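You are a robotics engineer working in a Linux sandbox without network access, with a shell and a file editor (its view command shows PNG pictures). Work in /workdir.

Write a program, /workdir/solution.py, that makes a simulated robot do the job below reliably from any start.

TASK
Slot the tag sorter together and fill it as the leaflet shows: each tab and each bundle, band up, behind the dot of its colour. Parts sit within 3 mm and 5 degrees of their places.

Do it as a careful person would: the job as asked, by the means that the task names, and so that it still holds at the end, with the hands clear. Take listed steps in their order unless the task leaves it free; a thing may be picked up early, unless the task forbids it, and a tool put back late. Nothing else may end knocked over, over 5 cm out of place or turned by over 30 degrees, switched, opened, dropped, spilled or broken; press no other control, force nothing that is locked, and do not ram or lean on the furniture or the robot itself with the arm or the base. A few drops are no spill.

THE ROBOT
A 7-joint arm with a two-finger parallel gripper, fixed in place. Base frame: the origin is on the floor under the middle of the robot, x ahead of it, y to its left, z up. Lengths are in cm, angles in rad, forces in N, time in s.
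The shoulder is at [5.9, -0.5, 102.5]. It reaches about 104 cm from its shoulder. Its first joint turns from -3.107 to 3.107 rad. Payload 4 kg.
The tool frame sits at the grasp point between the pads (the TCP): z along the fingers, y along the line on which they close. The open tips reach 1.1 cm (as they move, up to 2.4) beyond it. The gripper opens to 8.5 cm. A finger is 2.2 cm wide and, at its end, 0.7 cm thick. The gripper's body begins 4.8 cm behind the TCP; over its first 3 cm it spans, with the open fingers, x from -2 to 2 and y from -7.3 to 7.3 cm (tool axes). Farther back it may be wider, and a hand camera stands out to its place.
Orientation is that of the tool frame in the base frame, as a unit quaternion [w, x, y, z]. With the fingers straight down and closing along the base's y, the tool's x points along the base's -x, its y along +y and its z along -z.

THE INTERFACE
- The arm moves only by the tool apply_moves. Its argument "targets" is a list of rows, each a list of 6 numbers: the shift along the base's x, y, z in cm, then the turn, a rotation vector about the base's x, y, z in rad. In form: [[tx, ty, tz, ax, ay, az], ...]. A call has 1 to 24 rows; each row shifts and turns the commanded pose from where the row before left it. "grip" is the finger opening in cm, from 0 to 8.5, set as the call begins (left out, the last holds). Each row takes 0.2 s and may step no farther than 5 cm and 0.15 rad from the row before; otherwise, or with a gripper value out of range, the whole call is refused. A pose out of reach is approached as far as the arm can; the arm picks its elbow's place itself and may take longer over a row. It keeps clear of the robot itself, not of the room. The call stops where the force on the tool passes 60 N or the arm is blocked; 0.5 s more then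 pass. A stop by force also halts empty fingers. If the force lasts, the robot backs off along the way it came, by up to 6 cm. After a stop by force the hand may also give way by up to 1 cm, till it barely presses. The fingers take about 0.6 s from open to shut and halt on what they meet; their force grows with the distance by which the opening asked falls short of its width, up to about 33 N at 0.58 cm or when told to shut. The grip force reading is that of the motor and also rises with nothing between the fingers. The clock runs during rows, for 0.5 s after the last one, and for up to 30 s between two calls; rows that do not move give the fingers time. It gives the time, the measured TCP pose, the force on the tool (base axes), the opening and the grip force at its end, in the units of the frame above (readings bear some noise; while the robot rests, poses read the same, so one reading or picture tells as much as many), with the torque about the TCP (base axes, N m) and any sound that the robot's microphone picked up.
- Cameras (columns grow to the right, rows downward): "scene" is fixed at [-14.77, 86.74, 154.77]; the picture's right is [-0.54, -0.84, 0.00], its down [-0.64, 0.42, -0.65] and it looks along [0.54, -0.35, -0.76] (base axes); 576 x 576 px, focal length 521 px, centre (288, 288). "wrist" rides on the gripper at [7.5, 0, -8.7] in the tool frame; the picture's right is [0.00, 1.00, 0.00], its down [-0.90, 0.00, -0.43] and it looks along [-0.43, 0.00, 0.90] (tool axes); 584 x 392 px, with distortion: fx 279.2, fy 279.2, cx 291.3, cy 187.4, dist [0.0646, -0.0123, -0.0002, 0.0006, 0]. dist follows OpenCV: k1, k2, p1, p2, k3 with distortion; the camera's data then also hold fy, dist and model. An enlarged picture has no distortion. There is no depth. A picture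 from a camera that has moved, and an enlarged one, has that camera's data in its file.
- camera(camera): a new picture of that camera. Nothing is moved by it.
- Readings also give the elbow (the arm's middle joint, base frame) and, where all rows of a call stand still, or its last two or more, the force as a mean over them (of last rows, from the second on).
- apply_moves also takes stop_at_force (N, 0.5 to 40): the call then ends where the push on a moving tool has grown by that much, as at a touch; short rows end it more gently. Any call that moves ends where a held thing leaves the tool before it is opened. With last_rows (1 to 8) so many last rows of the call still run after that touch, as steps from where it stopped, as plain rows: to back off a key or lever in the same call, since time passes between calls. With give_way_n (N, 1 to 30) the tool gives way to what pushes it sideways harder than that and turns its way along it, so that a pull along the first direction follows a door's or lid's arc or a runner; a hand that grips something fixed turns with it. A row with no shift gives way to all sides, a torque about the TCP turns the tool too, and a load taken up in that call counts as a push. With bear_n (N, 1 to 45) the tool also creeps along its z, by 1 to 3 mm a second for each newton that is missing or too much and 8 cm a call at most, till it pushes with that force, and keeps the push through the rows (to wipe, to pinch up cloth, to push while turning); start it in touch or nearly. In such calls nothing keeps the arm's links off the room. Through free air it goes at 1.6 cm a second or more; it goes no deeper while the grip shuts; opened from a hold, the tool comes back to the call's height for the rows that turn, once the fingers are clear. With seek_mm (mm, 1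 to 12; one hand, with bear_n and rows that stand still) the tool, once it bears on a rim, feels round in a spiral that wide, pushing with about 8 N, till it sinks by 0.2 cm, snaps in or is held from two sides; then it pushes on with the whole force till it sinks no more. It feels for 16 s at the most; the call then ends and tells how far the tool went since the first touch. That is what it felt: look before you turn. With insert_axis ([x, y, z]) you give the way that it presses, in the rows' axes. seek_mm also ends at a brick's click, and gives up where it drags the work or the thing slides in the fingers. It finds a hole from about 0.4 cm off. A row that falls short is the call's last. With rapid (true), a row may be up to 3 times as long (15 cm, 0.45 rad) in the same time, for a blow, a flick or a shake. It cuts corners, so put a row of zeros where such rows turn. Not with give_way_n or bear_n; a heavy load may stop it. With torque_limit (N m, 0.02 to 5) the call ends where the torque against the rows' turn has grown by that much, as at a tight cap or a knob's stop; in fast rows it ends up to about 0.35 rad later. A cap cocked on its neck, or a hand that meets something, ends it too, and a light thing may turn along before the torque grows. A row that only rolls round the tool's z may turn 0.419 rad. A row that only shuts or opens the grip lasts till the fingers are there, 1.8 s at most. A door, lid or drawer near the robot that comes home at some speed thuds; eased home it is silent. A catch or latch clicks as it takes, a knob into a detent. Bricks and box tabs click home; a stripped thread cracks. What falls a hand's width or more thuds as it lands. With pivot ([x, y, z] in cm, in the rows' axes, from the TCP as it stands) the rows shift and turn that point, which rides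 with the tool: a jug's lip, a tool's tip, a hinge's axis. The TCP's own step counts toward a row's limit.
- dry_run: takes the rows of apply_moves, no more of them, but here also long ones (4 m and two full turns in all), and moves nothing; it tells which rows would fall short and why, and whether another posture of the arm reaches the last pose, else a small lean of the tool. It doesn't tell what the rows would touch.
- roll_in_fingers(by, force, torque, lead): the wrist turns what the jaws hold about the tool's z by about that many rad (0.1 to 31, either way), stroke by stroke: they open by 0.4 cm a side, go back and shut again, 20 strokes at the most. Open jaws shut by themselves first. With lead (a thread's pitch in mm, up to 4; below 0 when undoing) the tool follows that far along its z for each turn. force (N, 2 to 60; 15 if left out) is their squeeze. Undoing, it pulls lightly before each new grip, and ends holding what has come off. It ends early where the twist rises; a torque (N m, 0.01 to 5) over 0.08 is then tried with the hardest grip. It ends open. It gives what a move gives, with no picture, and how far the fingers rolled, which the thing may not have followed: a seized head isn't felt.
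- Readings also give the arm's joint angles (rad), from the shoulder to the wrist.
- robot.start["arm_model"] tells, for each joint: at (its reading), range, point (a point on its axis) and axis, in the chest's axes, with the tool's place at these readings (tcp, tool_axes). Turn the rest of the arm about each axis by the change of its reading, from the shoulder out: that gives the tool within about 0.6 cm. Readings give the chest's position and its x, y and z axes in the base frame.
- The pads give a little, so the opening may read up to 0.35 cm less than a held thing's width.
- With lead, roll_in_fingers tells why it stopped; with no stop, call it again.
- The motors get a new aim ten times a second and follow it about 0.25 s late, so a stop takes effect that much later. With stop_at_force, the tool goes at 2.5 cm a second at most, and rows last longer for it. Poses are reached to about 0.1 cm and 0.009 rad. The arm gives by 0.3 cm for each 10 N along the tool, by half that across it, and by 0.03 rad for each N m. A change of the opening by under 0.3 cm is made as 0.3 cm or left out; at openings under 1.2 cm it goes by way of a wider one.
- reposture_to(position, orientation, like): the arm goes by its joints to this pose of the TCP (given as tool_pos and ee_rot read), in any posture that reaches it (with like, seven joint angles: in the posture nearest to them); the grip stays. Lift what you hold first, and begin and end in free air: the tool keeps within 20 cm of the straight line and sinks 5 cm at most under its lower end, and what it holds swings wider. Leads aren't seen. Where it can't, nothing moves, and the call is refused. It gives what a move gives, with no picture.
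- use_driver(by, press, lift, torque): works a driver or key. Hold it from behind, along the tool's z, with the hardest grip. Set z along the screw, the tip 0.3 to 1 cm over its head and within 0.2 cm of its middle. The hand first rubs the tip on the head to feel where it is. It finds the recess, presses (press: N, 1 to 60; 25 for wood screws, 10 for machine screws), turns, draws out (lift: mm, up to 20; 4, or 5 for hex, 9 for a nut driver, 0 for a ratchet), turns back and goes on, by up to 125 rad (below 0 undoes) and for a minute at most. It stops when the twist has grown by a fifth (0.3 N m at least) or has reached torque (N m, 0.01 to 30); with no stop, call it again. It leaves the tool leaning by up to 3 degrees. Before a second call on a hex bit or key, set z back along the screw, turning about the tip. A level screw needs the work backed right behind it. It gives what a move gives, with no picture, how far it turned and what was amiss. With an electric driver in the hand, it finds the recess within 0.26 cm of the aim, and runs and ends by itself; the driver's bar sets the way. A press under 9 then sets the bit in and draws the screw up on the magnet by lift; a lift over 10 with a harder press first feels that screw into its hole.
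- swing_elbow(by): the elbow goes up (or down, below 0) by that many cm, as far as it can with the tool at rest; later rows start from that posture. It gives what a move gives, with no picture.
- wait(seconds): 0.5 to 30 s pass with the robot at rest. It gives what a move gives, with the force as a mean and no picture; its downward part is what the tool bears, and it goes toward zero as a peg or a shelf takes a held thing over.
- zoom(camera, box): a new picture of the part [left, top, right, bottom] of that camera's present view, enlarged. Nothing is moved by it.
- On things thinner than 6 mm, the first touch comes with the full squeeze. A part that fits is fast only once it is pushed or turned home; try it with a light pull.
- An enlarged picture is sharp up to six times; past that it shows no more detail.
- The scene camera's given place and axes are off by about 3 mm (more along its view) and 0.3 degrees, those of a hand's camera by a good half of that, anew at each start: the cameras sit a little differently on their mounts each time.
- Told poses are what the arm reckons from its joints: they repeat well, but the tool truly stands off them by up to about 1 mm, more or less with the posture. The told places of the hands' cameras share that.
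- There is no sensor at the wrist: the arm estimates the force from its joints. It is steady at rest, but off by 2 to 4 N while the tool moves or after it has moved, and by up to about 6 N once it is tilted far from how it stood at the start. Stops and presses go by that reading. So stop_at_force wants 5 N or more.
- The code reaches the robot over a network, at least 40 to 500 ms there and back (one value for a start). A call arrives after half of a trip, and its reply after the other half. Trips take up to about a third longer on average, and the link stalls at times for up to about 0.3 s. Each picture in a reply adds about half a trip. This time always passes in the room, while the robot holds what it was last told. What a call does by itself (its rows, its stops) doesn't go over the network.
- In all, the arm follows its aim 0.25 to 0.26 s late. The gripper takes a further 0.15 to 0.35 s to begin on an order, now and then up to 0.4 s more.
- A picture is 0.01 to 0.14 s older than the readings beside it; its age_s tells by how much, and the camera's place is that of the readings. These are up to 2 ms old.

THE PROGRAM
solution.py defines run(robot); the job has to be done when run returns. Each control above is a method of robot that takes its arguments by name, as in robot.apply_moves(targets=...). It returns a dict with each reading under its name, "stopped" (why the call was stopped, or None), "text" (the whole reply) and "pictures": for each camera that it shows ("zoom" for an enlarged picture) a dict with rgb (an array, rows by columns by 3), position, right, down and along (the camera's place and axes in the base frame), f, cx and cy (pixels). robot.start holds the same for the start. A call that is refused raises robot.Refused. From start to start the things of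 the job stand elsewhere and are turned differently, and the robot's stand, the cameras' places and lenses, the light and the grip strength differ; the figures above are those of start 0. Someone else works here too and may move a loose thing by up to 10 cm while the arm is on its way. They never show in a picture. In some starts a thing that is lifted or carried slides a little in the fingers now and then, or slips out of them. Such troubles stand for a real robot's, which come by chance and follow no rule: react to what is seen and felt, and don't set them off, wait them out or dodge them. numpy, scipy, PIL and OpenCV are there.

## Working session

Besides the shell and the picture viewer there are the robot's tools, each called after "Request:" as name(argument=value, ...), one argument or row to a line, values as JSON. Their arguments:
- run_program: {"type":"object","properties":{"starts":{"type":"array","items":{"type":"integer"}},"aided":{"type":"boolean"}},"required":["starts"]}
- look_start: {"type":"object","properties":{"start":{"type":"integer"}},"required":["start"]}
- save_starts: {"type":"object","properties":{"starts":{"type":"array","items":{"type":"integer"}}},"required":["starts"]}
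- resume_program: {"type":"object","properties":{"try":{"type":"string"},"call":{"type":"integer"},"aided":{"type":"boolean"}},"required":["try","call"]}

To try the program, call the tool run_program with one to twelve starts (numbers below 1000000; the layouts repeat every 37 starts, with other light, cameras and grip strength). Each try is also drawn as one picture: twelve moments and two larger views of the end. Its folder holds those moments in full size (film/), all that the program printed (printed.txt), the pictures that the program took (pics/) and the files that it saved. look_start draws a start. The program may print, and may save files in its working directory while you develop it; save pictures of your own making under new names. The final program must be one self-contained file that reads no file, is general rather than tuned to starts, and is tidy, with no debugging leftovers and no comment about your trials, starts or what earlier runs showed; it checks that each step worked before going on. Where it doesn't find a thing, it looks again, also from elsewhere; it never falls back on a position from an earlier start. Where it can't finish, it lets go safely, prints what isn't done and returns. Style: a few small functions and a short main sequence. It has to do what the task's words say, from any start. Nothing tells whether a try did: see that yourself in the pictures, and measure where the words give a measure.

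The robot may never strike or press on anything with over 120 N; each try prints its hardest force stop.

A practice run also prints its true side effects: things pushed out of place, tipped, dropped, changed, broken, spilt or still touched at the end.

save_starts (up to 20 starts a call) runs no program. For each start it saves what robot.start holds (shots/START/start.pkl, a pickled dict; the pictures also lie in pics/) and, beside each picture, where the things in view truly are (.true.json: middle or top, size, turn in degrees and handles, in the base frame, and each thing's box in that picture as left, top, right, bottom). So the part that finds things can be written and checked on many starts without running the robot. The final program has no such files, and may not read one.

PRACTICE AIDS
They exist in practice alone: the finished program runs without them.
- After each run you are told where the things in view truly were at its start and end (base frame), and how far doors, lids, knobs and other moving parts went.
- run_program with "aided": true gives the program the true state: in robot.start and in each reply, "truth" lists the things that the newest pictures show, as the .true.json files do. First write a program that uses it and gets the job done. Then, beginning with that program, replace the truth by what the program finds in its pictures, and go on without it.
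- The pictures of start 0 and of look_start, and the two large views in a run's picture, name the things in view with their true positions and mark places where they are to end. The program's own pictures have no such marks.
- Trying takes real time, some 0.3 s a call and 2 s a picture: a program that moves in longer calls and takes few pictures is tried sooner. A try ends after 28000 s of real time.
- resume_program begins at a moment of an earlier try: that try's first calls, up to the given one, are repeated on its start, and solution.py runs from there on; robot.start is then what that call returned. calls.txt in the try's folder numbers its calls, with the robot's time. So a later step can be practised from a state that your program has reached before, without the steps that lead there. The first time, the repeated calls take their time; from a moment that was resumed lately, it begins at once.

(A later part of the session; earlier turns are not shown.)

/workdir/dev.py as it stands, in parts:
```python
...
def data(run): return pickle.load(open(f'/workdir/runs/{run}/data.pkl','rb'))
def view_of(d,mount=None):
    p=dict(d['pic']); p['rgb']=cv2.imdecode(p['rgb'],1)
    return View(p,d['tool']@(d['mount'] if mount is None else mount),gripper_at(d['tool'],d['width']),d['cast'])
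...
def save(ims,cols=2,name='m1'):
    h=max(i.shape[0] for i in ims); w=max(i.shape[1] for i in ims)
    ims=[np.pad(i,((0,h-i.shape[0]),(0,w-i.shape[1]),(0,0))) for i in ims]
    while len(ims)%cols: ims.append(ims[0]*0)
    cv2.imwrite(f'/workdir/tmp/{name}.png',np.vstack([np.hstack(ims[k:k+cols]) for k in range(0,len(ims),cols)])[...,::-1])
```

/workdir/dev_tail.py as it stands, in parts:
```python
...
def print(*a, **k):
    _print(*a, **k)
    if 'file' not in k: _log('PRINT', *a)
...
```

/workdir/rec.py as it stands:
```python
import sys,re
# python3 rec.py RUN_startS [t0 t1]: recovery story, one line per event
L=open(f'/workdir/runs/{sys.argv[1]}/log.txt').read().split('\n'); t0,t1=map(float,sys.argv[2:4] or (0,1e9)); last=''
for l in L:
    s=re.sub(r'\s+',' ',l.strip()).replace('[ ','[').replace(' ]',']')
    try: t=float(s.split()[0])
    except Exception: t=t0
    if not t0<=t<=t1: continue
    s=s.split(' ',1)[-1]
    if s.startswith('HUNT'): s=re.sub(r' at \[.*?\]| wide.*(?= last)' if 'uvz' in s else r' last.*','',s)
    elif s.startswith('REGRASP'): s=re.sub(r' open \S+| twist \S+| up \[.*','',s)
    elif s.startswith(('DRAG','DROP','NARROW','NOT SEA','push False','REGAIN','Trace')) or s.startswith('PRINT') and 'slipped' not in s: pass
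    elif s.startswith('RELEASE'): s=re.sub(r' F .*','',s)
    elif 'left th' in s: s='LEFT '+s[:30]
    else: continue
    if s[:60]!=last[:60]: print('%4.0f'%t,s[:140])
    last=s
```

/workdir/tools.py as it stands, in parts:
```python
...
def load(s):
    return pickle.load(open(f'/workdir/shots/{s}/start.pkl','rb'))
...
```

Request:
run_program(
  starts=[32],
  aided=true,
)

```text
start 32: the program ran to its end; ended at 8 s after 10 calls; force stops 0; side effects: none; picture: runs/023_start32/film.png
truly, at the start (base frame, cm): long wall middle [43.5, 48.4, 77.1], turned -45.0 degrees; long wall middle [46.3, 51.3, 77.1], turned -45.0 degrees; divider middle [13.6, 53.6, 77.4], turned -45.0 degrees; divider middle [7.4, 59.8, 77.4], turned -45.0 degrees; divider middle [16.7, 56.7, 77.4], turned -45.0 degrees; divider middle [10.5, 62.9, 77.4], turned -45.0 degrees; divider middle [19.8, 59.8, 77.4], turned -45.0 degrees; divider middle [13.6, 66.0, 77.4], turned -45.0 degrees; blue size tab middle [35.6, 33.7, 76.2], turned -65.0 degrees; blue tag bundle middle [59.0, 16.1, 79.1], turned -45.0 degrees; yellow size tab middle [21.9, 45.3, 76.6], turned -45.0 degrees; yellow tag bundle middle [62.9, 20.1, 79.1], turned -45.0 degrees; red size tab middle [40.3, 26.9, 76.6], turned -45.0 degrees; red tag bundle middle [55.0, 12.2, 79.1], turned -45.0 degrees; green size tab middle [26.5, 40.7, 76.6], turned -45.0 degrees; green tag bundle middle [52.9, 22.2, 79.1], turned -45.0 degrees
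truly, at the end (base frame, cm): long wall middle [43.5, 48.4, 77.1], turned -45.0 degrees; long wall middle [46.3, 51.3, 77.1], turned -45.0 degrees; divider middle [13.6, 53.6, 77.4], turned -45.0 degrees; divider middle [7.4, 59.8, 77.4], turned -45.0 degrees; divider middle [16.7, 56.7, 77.4], turned -45.0 degrees; divider middle [10.5, 62.9, 77.4], turned -45.0 degrees; divider middle [19.8, 59.8, 77.4], turned -45.0 degrees; divider middle [13.6, 66.0, 77.4], turned -45.0 degrees; blue size tab middle [35.6, 33.7, 76.2], turned -65.0 degrees; blue tag bundle middle [59.0, 16.1, 79.1], turned -45.0 degrees; yellow size tab middle [21.9, 45.3, 76.6], turned -45.0 degrees; yellow tag bundle middle [62.9, 20.1, 79.1], turned -45.0 degrees; red size tab middle [40.3, 26.9, 76.6], turned -45.0 degrees; red tag bundle middle [55.0, 12.2, 79.1], turned -45.0 degrees; green size tab middle [26.5, 40.7, 76.6], turned -45.0 degrees; green tag bundle middle [52.9, 22.2, 79.1], turned -45.0 degrees
[-3.63, 37.46, 107.08] [1.403, 0.223, -0.525, 1.557, 0.113, 1.391, 1.204]
twist DRY every row is in reach
    1.1 stopped in row 2: the arm was blocked (arm near the robot's body); the commanded pose is now the measured one [-3.59, 37.45, 107.07] [1.403, 0.223, -0.524, 1.557, 0.113, 1.391, 1.178]
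again DRY every row is in reach
    2.3 stopped in row 2: the arm was blocked (arm near the robot's body); the commanded pose is now the measured one [-3.56, 37.43, 107.05] [1.405, 0.225, -0.52, 1.557, 0.112, 1.391, 1.138]
back DRY every row is in reach
    3.7 None [-3.58, 37.41, 107.07] [1.365, 0.23, -0.574, 1.557, 0.126, 1.393, 1.421]
out DRY every row is in reach
    6.1 None [0.4, 45.38, 107.12] [1.344, 0.403, -0.541, 1.33, 0.204, 1.463, 1.503]
twist DRY every row is in reach
    8.2 None [0.35, 45.35, 107.16] [1.414, 0.387, -0.426, 1.328, 0.155, 1.459, 0.946]
```

```bash
cd /workdir && ls runs/023_start32/film | head -20; python3 - <<'E'
exec(open('/workdir/dev.py').read())
im=cv2.imread('/workdir/runs/023_start32/film.png'); print(im.shape); cv2.imwrite('/workdir/tmp/m1.png',cv2.resize(im,None,fx=900/im.shape[1],fy=900/im.shape[1],interpolation=cv2.INTER_AREA))
D=data('015_start10')
for i in (21,22,23): print(D[i]['tool'][:3,3],D[i]['tool'][:3,0],D[i]['tool'][:3,2],D[i]['q'])
import json
print(pickle.load(open('/workdir/shots/32/start.pkl','rb')).keys())
E
```

```text
00_0s.png
01_0s.png
02_0s.png
03_6s.png
04_6s.png
05_6s.png
06_6s.png
07_6s.png
08_6s.png
09_8s.png
10_8s.png
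11_8s.png
(1000, 1280, 3)Traceback (most recent call last):
  File "<stdin>", line 4, in <module>
KeyError: 'q'
```

View /workdir/tmp/m1.png

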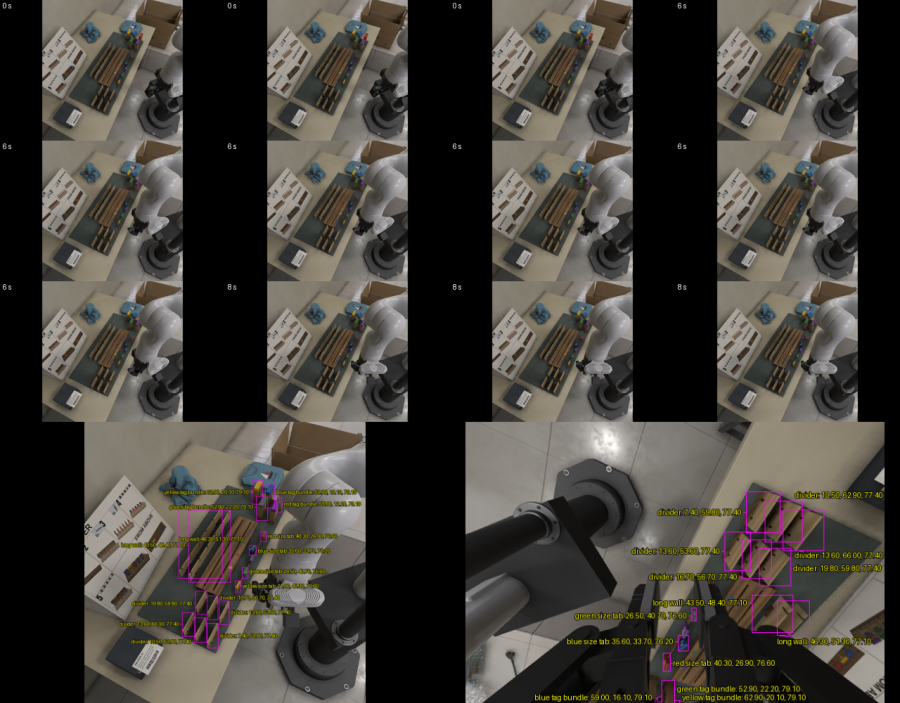

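```bash
cd /workdir && for s in 30 31 35; do python3 rec.py 022_start$s | sed -E 's/ last.*//' | cut -c1-105 | tail -12 | head -7; grep GRIP runs/022_start$s/log.txt | tail -2; echo; done
python3 - <<'E'
exec(open('/workdir/dev.py').read())
ims=[]
for s in (30,31,35):
    D=data(f'022_start{s}')
    for i in (-10,-4):
        ims.append(cv2.resize(view_of(D[i]).rgb.astype(np.uint8),(438,293),interpolation=cv2.INTER_AREA))
    print(len(D))
save(ims[::2]+ims[1::2],3)
E
```

```text
2199 REGRASP w 0.4 skew 0.3 tilt 39->15 area 0.64 to uvz [-18. 14. 2.8]
2237 PRINT divider: the fingers did not close on its faces
2306 HUNT divider pic 343 -> uvz [-11.98 0.12 4.17] up [-0. 0.59 0.81]
2372 HUNT divider pic 355 -> uvz [-12. 0.13 4.21] up [0. 0.59 0.81]
2376 PRINT divider: the fingers cannot get at it
2442 HUNT divider at [-11.97 1.77] pic 367 -> wide [0.81 0.8 0.8]
2517 HUNT divider pic 381 -> uvz [-11.99 0.12 4.19] up [0. 0.59 0.81]
2237.2      GRIP 0.0
2558.6      GRIP 0.0

2283 PRINT divider: the fingers cannot get at it
2346 HUNT divider pic 363 -> uvz [-23.19 -1.44 1.47] up [0. 0.92 0.4]
2404 HUNT divider pic 375 -> uvz [-23.17 -1.46 1.47] up [0. 0.91 0.41]
2408 REGRASP none
2408 PRINT divider: the fingers cannot get at it
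2474 HUNT divider pic 387 -> uvz [-23.18 -1.46 1.47] up [0. 0.92 0.4]
2535 HUNT divider pic 399 -> uvz [-23.17 -1.44 1.46] up [-0. 0.92 0.4]
1152.0      GRIP 6.99
1222.3      GRIP 0.41

1411 PRINT divider: the fingers cannot get at it
1471 HUNT divider pic 259 -> uvz [-23.71 3.47 0.19] up [-0. 1. 0.]
1529 HUNT divider pic 271 -> uvz [-23.72 3.48 0.15] up [0. 1. 0.]
1533 REGRASP none
1533 PRINT divider: the fingers cannot get at it
1595 HUNT divider pic 283 -> uvz [-23.72 3.46 0.17] up [-0. 1. 0.01]
1652 HUNT divider pic 295 -> uvz [-23.71 3.47 0.18] up [0. 1. -0.]

394
412
308
```

View /workdir/tmp/m1.png

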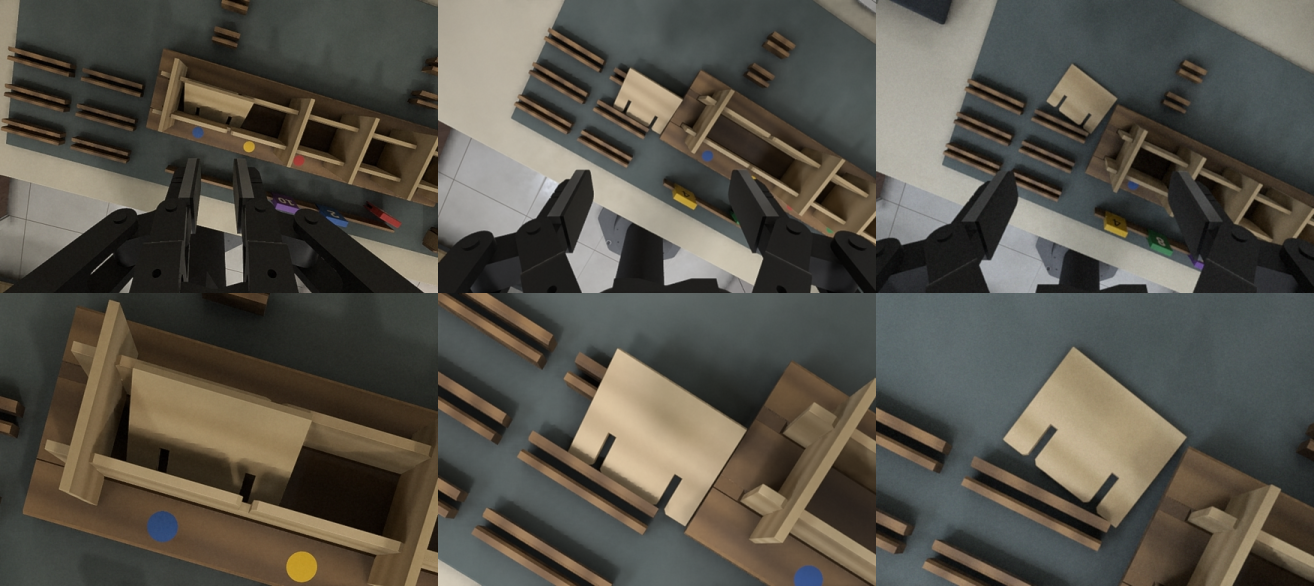

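```bash
cd /workdir && ls && cat build.sh && wc -l p*.py dev_*.py
```

```text
bak
build.sh
dev.py
dev_drop.py
dev_tail.py
explore.py
lib0.py
lib1.py
lib2.py
lib3.py
p1_geom.py
p2_vision.py
p3_arm.py
p4_job.py
pics
pv.py
rec.py
runs
shots
show.py
solution.py
start0
summ.py
tmp
tools.py
#!/bin/sh
cd /workdir
cat p1_geom.py p2_vision.py p3_arm.py p4_job.py > solution.py
[ -n "$1" ] && cat dev_tail.py >> solution.py
[ "$1" = drop ] && cat dev_drop.py >> solution.py
python3 -c "import ast;ast.parse(open('solution.py').read())" && wc -l solution.py
  302 p1_geom.py
  415 p2_vision.py
  154 p3_arm.py
  639 p4_job.py
   11 pv.py
   36 dev_drop.py
   99 dev_tail.py
 1656 total
```

```bash
cd /workdir && cat p1_geom.py p3_arm.py
```

```text
"""Slots the tag sorter together and fills it: walls, dividers, tabs, bundles.

Poses are 4x4 matrices, lengths cm. A part's frame sits in the middle of its
top face, x along its length, y through its thickness, z up. The sorter's frame
sits in the middle of the base's top face, with the dots on its -y side.
"""
import itertools
from dataclasses import dataclass
from functools import cached_property, lru_cache

import cv2
import numpy as np
from scipy.ndimage import gaussian_filter
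from scipy.optimize import least_squares
from scipy.spatial.transform import Rotation

UP = np.array([0.0, 0.0, 1.0])
COLOURS = ("blue", "yellow", "red", "green", "purple")
# Log chroma (red against green, red and green against blue) of what is in view.
CHROMA = {"blue": (-0.45, -0.66), "yellow": (0.16, 0.98), "red": (0.8, 0.48),
          "green": (-0.62, 0.12), "purple": (0.28, -0.42), "wood": (0.2, 0.42),
          "pale": (0.08, 0.29), "grey": (-0.05, 0.06), "cloth": (-0.28, -0.2)}
NEUTRAL = (0.0, 0.08)   # the median chroma of a wide view
FAINT = 0.12        # contrast of a faint edge
PITCH = 6.6         # from pocket to pocket
GROOVE = 1.9        # from the base's middle line to a groove
DOTS = np.array([[PITCH * k, -3.6, 0.0] for k in range(-2, 3)])
BASE_HEIGHT = 1.8
MAT_HEIGHT = 0.6
LOWEST_TABLE = 55
CELL = 0.2          # of the grid on which a fallen part is looked for
TIP = 2.4           # from the TCP to the shut fingertips
APPROACH = 3.5      # the last stretch to a part, along the fingers
WIDEST = 7.2        # that the fingers can take
WRIST = 30.95       # from the TCP back to the wrist
REACH = 73.2        # from the shoulder to the wrist of the stretched arm
EASY_REACH = 72.0


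class Trouble(Exception):
    """A step did not work out."""


# ---------------------------------------------------------------- geometry

def pose(shift=(0, 0, 0), turn=(0, 0, 0)):
    return frame(shift, Rotation.from_rotvec(np.array(turn, float)).as_matrix())


def frame(origin, axes):
    matrix = np.eye(4)
    matrix[:3, :3], matrix[:3, 3] = axes, origin
    return matrix


def inverse(matrix):
    return frame(-matrix[:3, :3].T @ matrix[:3, 3], matrix[:3, :3].T)


def apply(matrix, points):
    return np.asarray(points, float) @ matrix[:3, :3].T + matrix[:3, 3]


def unit(vector):
    return vector / np.linalg.norm(vector, axis=-1, keepdims=True)


def turn_of(matrix):
    return Rotation.from_matrix(matrix[:3, :3]).as_rotvec()


def offset(start, end):
    """The three shifts and three turns that lead from one pose to another, in its own axes."""
    between = inverse(start) @ end
    return np.r_[between[:3, 3], turn_of(between)]


def yaw_of(matrix):
    return np.arctan2(matrix[1, 0], matrix[0, 0])


def wrap(angle):
    return (angle + np.pi) % (2 * np.pi) - np.pi


def raised(matrix, height):
    return pose(height * UP) @ matrix


def cheapest_first(items):
    return sorted(items, key=lambda item: item[0])


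def best_first(items):
    return cheapest_first(items)[::-1]


def turned_about(matrix, point, turn):
    return pose(point, turn) @ pose(-np.asarray(point)) @ matrix


HERE = np.eye(4)
DOWNWARD = pose(turn=(np.pi, 0, 0))
MOUNT = frame((7.5, 0, -8.7), [[0, -0.9028, -0.43], [1, 0, 0], [0, -0.43, 0.9028]])
CLEAR_RAY = unit(np.array([0, -0.26, 1]))   # of the hand camera: well clear of the fingers


class Shape:
    """A flat part: an outline in x and z, drawn out along y, with its edges as sample points."""

    def __init__(self, length, thickness, height, notches=(), marks=()):
        self.length, self.thickness, self.height = length, thickness, height
        self.notches = np.array(notches)
        x, y = length / 2, thickness / 2
        outline = [(x, 0), (x, -height), (-x, -height), (-x, 0)]
        for n in notches:
            outline += [(n - 0.43, 0), (n - 0.23, -0.2), (n - 0.23, -2.2),
                        (n + 0.23, -2.2), (n + 0.23, -0.2), (n + 0.43, 0)]
        edges = [((a, -y, b), (a, y, b)) for a, b in outline]
        for (a, b), (c, d) in zip(outline, outline[1:] + outline[:1]):
            edges += [((a, side, b), (c, side, d)) for side in (-y, y)]
        points, tangents, marked = [], [], []
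        for index, (start, end) in enumerate(np.array(edges + list(marks), float)):
            size = np.linalg.norm(end - start)
            count = int(2.5 + size / 0.4)
            points += [start + (end - start) * (k + 1) / (count + 1) for k in range(count)]
            tangents += [(end - start) / size] * count
            marked += [index >= len(edges)] * count
        self.points, self.tangents, self.marked = map(np.array, (points, tangents, marked))
        self.foot, self.half = np.array([0, 0, -height]), np.array([x, y, height / 2])
        self.corners = np.array(list(itertools.product((-x, x), (-y, y), (-height, 0))))

    def hides(self, at, points, eye, skin=0.02):
        """Which of the points does this shape, standing at `at`, hide from the eye?"""
        start = apply(inverse(at), points)
        ray = apply(inverse(at), eye) - start + 1e-9
        ends = (np.stack([self.corners[0] + skin, self.corners[-1] - skin])[:, None] - start) / ray
        enter, leave = np.maximum(ends.min(0).max(1), 0), ends.max(0).min(1)
        hidden = enter < leave
        if len(self.notches):
            steps = enter + (leave - enter) * np.linspace(0, 1, 9)[:, None]
            x, _, z = (start + steps[..., None] * ray).T
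            off = np.abs(x[..., None] - self.notches).min(-1) - skin
            in_notch = (z > -2.2 - skin) & (off < 0.23 + np.maximum(z + 0.2, 0))
            hidden &= ~in_notch.all(1)
        return hidden

    def gaps(self, at, points):
        """How far each point is from this shape, standing at `at`; below zero inside it."""
        beyond = np.abs(apply(inverse(at), points) - self.foot / 2) - self.half
        return np.linalg.norm(np.maximum(beyond, 0), axis=-1) + np.minimum(beyond.max(-1), 0)

    def distance(self, at, points):
        return self.gaps(at, points).min()


def polyline(points):
    return list(zip(points[:-1], points[1:]))


def ring(centre, radius):
    angles = np.linspace(0, 2 * np.pi, 13)
    return polyline(centre + radius * np.c_[np.cos(angles), np.sin(angles), 0 * angles])


# Beside and behind the mat, where other things may stand; in the sorter's frame as first seen.
SURROUNDINGS = [(Shape(2, 60, 18), pose((x, 0, 16))) for x in (-47, 47)]
SURROUNDINGS.append((Shape(92, 2, 18), pose((0, 28, 16))))
BASE = Shape(39, 9.6, BASE_HEIGHT, marks=[edge for dot in DOTS for edge in ring(dot, 0.69)])
# One finger, in blocks: shape, gap to the pad's face, distance back from the tip.
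FINGER = ((Shape(2.2, 0.75, 3.8), 0.0, 0.0), (Shape(2.4, 1.7, 6), 0.1, 1.1),
          (Shape(3.4, 3.1, 4), 0.1, 3.4))
# The palm, the wrist and the camera: shape, and the middle of its front in the tool's frame.
PALM = (Shape(4, 14, 4), (0, 0, -4.0))
WRIST_BLOCKS = ((Shape(8.8, 8.8, 28), pose((0, 0, -7.8))), (Shape(8, 11, 4), pose((6, 0, -7.4))))
PAD = np.array([(x, 0, -z) for x in np.arange(-1.05, 1.1, 0.1) for z in np.arange(0.05, 3, 0.1)])


def tip_at(opening):
    """How far the fingertips reach beyond the TCP: they draw back as they open."""
    return TIP - 1.3 * ((opening - 1) / 7.5) ** 2


def gripper_at(tool, opening):
    """The fingers and the palm, as (shape, pose)."""
    fingers = [(shape, (0, side * (opening / 2 + gap + shape.thickness / 2), tip_at(opening) - back))
               for shape, gap, back in FINGER for side in (-1, 1)]
    return [(shape, frame(apply(tool, at), tool[:3, :3])) for shape, at in (*fingers, PALM)]


def hand_at(tool, opening):
    return gripper_at(tool, opening) + [(shape, tool @ at) for shape, at in WRIST_BLOCKS]


def top_grasp(at, depth, pitch):
    """The tool with its fingertips that far down a part, leaning by `pitch` along the part."""
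    return at @ pose(-depth * UP, (0, pitch, 0)) @ DOWNWARD @ pose(-TIP * UP)


def bottom(blocks):
    return min(apply(at, shape.corners)[:, 2].min() for shape, at in blocks)


def room(blocks, others):
    """How near two lists of (shape, pose) come to each other; below zero where they overlap."""
    def reach(these, those):
        points = np.vstack([apply(at, shape.points) for shape, at in those])
        return min(shape.distance(at, points) for shape, at in these)

    return min(reach(blocks, others), reach(others, blocks))


@dataclass(frozen=True)
class Kind:
    name: str
    shape: Shape
    stand: Shape        # the rack or rail that it waits in
    coloured: float     # how far down from its top it is coloured
    depth: float        # how far down it the fingertips go
    opening: float      # of the fingers, round it
    entry: float        # how far it goes into its seat
    nudges: tuple       # shifts in its x and y to try when it jams


SLOT = np.array([(-0.23, 0), (-0.23, 1), (0.23, 1), (0.23, 0)])
DIVIDER_SLOTS = [edge for x in (-GROOVE, GROOVE) for y in (-0.2, 0.2)
                 for edge in polyline([(x + a, y, 2.15 * b - 5.6) for a, b in SLOT])]
TAB_SLOT = polyline([(x, x / 1.5 * a, 1.4 * b - 3.2) for x in (-1.5, 1.5) for a, b in SLOT]
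                    + [(-1.5, 0.23, -3.2)])
TAB_FACES = np.mgrid[-1.2:1.2:19j, -0.43:0.43:2j, -2.8:-0.4:19j].reshape(3, -1).T
BAND = polyline([(2.75 * a, b, -1.5) for a, b in ((1, 1), (1, -1), (-1, -1), (-1, 1), (1, 1))])

WALL = Kind("wall", Shape(36, 0.4, 5, notches=PITCH * np.arange(-2.5, 3)), Shape(29, 1.4, 1.2),
            coloured=0, depth=2.2, opening=2.0, entry=0.8,
            nudges=((0, 0.1), (0, -0.1), (0.15, 0), (-0.15, 0)))
DIVIDER = Kind("divider", Shape(7, 0.4, 5.6, marks=DIVIDER_SLOTS), Shape(7, 1.4, 1.2),
               coloured=0, depth=1.9, opening=2.0, entry=4.2,
               nudges=((0.12, 0), (-0.12, 0), (0.24, 0.1), (-0.24, -0.1), (0, 0.2), (0, -0.2)))
TAB = Kind("tab", Shape(3, 0.84, 3.2, marks=TAB_SLOT), Shape(15, 0.4, 1.8),
           coloured=3.3, depth=1.6, opening=2.2, entry=1.4,
           nudges=((0, 0.1), (0, -0.1), (0, 0.2), (0, -0.2)))
BUNDLE = Kind("bundle", Shape(5.5, 2, 9, marks=BAND), Shape(5.5, 2.9, 1.6),
              coloured=1.5, depth=2.2, opening=3.4, entry=6.0,
              nudges=((0.25, 0), (-0.25, 0), (0, 0.3), (0, -0.3)))


@dataclass(eq=False)
class Part:
    kind: Kind
    place: np.ndarray       # where it belongs, in the sorter's frame
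    colour: str = ""
    at: np.ndarray = None   # where it was last seen
    near: np.ndarray = None     # a point near which it has fallen or been put down
    seated: bool = False
    stuck: bool = False     # the last try at standing it up has failed

    def __str__(self):
        return f"{self.colour} {self.kind.name}".strip()


@dataclass
class Grasp:
    hold: np.ndarray    # the part's pose in the tool's frame
    width: float        # of the part between the pads
    opening: float
    slack: float = 0    # how much wider it is if the pads fail to turn it square

    def lowest(self, tool):
        return bottom(hand_at(tool, self.width))


@lru_cache
def pinches(shape):
    """All ways to hold the shape between the pads: (area they touch, its pose, its width)."""
    found = []
    for axis, side, angle in itertools.product(range(3), (0, np.pi), np.arange(24) * np.pi / 12):
        width = 2 * shape.half[axis]
        turned = (pose(turn=(0, angle, 0)) @ pose(turn=side * UP)
                  @ frame(0, np.roll(np.eye(3), 1 - axis, 0)) @ pose(-shape.foot / 2))
        for x, z in itertools.product(range(-3, 4), np.arange(-2.4, 3.7, 0.2)):
            hold = pose((x, 0, tip_at(width) + z)) @ turned
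            area = (shape.gaps(hold, PAD + tip_at(width) * UP) < 0).sum() / 100
            if width < WIDEST and area > 0.3 and apply(hold, shape.corners)[:, 2].min() > -3.4:
                found.append((area, hold, width))
    return found


@lru_cache
def rests(shape):
    """The shape on a table at the origin: upright, or on either face with its top towards -y."""
    flat = pose(shape.thickness / 2 * UP, (np.pi / 2, 0, 0)) @ pose(-shape.foot / 2)
    return pose(-shape.foot), flat, flat @ pose(turn=np.pi * UP)


def leaflet(order):
    """The parts and their places, step by step, for dots in this order of colours."""
    pockets = list(zip(DOTS[:, 0], order))
    return [[Part(WALL, pose((0, y, 4.2))) for y in (-GROOVE, GROOVE)],
            [Part(DIVIDER, pose((x, 0, 5.6), np.pi / 2 * UP)) for x in WALL.shape.notches],
            [Part(TAB, pose((x, -GROOVE, 6.0)), colour) for x, colour in pockets],
            [Part(BUNDLE, pose((x, 0, 9.0)), colour) for x, colour in pockets]]


# ----------------------------------------------------------------- the arm

def rows_of(path):
    return np.array([[*(b - a)[:3, 3], *turn_of(b @ inverse(a))]
                     for a, b in zip(path, path[1:])]).tolist()


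class Arm:
    """Moves the tool to poses and takes pictures with the hand camera."""

    def __init__(self, robot):
        self.robot, self.reading = robot, robot.start
        self.aim = self.tool        # the commanded pose, which the rows start from
        self.shoulder = np.add(robot.start["chest position"], robot.start["arm_model"]["point"][1])
        self.lens = robot.start["pictures"]["wrist"]
        self.mount, self.cast = MOUNT, None
        # The held shape, its pose in the tool's frame and its width between the pads.
        self.load, self.hold, self.width = None, None, 0

    @property
    def tool(self):
        axes = Rotation.from_quat(np.roll(self.reading["ee_rot"], -1)).as_matrix()
        return frame(self.reading["tool_pos"], axes)

    @property
    def lowest(self):
        """The held part's foot, or else the fingertips, in the tool's frame."""
        return apply(self.hold, self.load.foot) if self.load else TIP * UP

    def azimuth(self, point):
        return np.arctan2(*(point - self.shoulder)[1::-1])

    def neutral(self, point):
        """The tool at that point, straight down, with the wrist untwisted."""
        return pose(point, self.azimuth(point) * UP) @ DOWNWARD

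    def twist(self, tool):
        return np.linalg.norm(offset(self.neutral(tool[:3, 3]), tool)[3:])

    def heading(self, tool):
        """The tool's yaw, counted on from where the arm points."""
        azimuth = self.azimuth(tool[:3, 3])
        return azimuth + wrap(yaw_of(tool) - azimuth)

    def stretch(self, tool):
        return np.linalg.norm(apply(tool, -WRIST * UP) - self.shoulder)

    def leaned(self, tool, limit=EASY_REACH, about=None):
        """The pose, leaned towards the robot as far as it takes to reach it."""
        about = apply(tool, self.lowest) if about is None else about
        axis = unit(np.cross(about - self.shoulder, UP))
        for _ in range(240):
            if self.stretch(tool) <= limit:
                return tool
            tool = turned_about(tool, about, 0.004 * axis)
        raise Trouble("out of reach")

    def path_to(self, goal, step=3.3):
        """Poses from the aim to `goal` that take the lowest point along a straight line."""
        start, end = apply(self.aim, self.lowest), apply(goal, self.lowest)
        turn = turn_of(goal @ inverse(self.aim))
        if turn[2] * (self.heading(goal) - self.heading(self.aim)) < -4:
            turn -= 2 * np.pi * unit(turn)      # the short way round would overwind the wrist
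        count = int(max(np.linalg.norm(end - start) / step, np.linalg.norm(turn) / 0.12)) + 1
        return [self.aim] + [
            self.leaned(pose(share * (end - start)) @ turned_about(self.aim, start, share * turn), REACH)
            for share in np.arange(1, count + 1) / count]

    def run_rows(self, path, **options):
        """Sends the path. Tells whether the tool went all the way."""
        for first in range(0, len(path) - 1, 24):
            self.reading = self.robot.apply_moves(targets=rows_of(path[first:first + 25]), **options)
            if self.reading["stopped"] or "out of reach" in self.reading["text"]:
                self.aim = self.tool
                return False
        error = offset(path[-1], self.tool)
        if np.linalg.norm(error[:3]) < 0.25 and np.linalg.norm(error[3:]) < 0.015:
            self.aim = path[-1] @ pose(error[:3] / 4, error[3:] / 4)
        else:       # pressing on something, the tool stays behind its aim
            self.aim = path[-1] if "stop_at_force" in options else self.tool
        return True

    def reaches(self, path):
        """Could the tool go along this path?"""
        reply = self.robot.dry_run(targets=rows_of([self.aim, *path]))
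        return "would fall short" not in reply["text"]

    def check_hold(self):
        if self.load and self.reading["grip_width"] < self.width - 0.25:
            self.load = None
            raise Trouble("it slipped out of the fingers")

    def move(self, goal, step=3.3, **options):
        """Goes to `goal` through free air."""
        for _ in range(3):
            arrived = self.run_rows(self.path_to(goal, step), **options)
            self.check_hold()
            if arrived:
                return
            if self.reading["stopped"] and "left the tool" not in self.reading["stopped"]:
                raise Trouble(f"the arm was stopped: {self.reading['stopped']}")
        raise Trouble("the arm does not get there")

    def follow(self, path, force):
        """Goes slowly along `path`. Tells whether it touched something on the way."""
        arrived = self.run_rows([self.aim, *path], stop_at_force=force)
        self.check_hold()
        if arrived and np.linalg.norm(offset(self.aim, self.tool)[:3]) > 0.25:
            self.move(self.tool)
            return True
        return not arrived

    def feel(self, goal, force, step=0.45):
        return self.follow(self.path_to(goal, step)[1:], force)

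    def trim(self, goal):
        """Takes out what the last move to `goal` has missed it by."""
        for _ in range(2):
            error = offset(self.tool, goal)
            if np.abs(error[:2]).max() < 0.06 and np.abs(error[3:]).max() < 0.005:
                return
            self.aim = self.tool
            self.move(goal)

    def grip(self, opening):
        self.reading = self.robot.apply_moves(targets=[[0.0] * 6], grip=opening)

    def look(self, points=None):
        """A view of the hand camera, enlarged round `points` if there are any."""
        self.reading = self.robot.wait(seconds=0.5)
        size = np.array(self.lens["rgb"].shape[1::-1], float)
        middle, half = size / 2, size / 2
        if points is not None:
            local = apply(inverse(self.tool @ self.mount), points)
            pixels = (self.lens["cx"], self.lens["cy"]) + self.lens["f"] * local[:, :2] / local[:, 2:]
            low, high = np.clip([pixels.min(0) - 30, pixels.max(0) + 30], 0, size)
            half = half * max(1 / 3, *((high - low) / size))
            middle = np.clip((low + high) / 2, half, size - half)
        reply = self.robot.zoom(camera="wrist", box=np.r_[middle - half, middle + half].tolist())
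        self.reply = reply
        fingers = gripper_at(self.tool, self.reading["grip_width"])
        return View(reply["pictures"]["zoom"], self.tool @ self.mount, fingers, self.cast)

    def viewpoint(self, target, yaw, distance, tilt=(0, 0, 0), floor=0):
        """A tool pose that shows `target`, turned by `tilt` from upright, and stays over `floor`."""
        upright = pose(turn=yaw * UP) @ DOWNWARD
        for back in np.arange(distance, distance + 30):
            tool = pose(target - apply(upright @ self.mount, back * CLEAR_RAY)) @ upright
            tool = self.leaned(turned_about(tool, target, tilt), about=target)
            if min(apply(tool, self.lowest)[2], bottom(hand_at(tool, 0)) + 0.5) >= floor:
                break
        return tool
```

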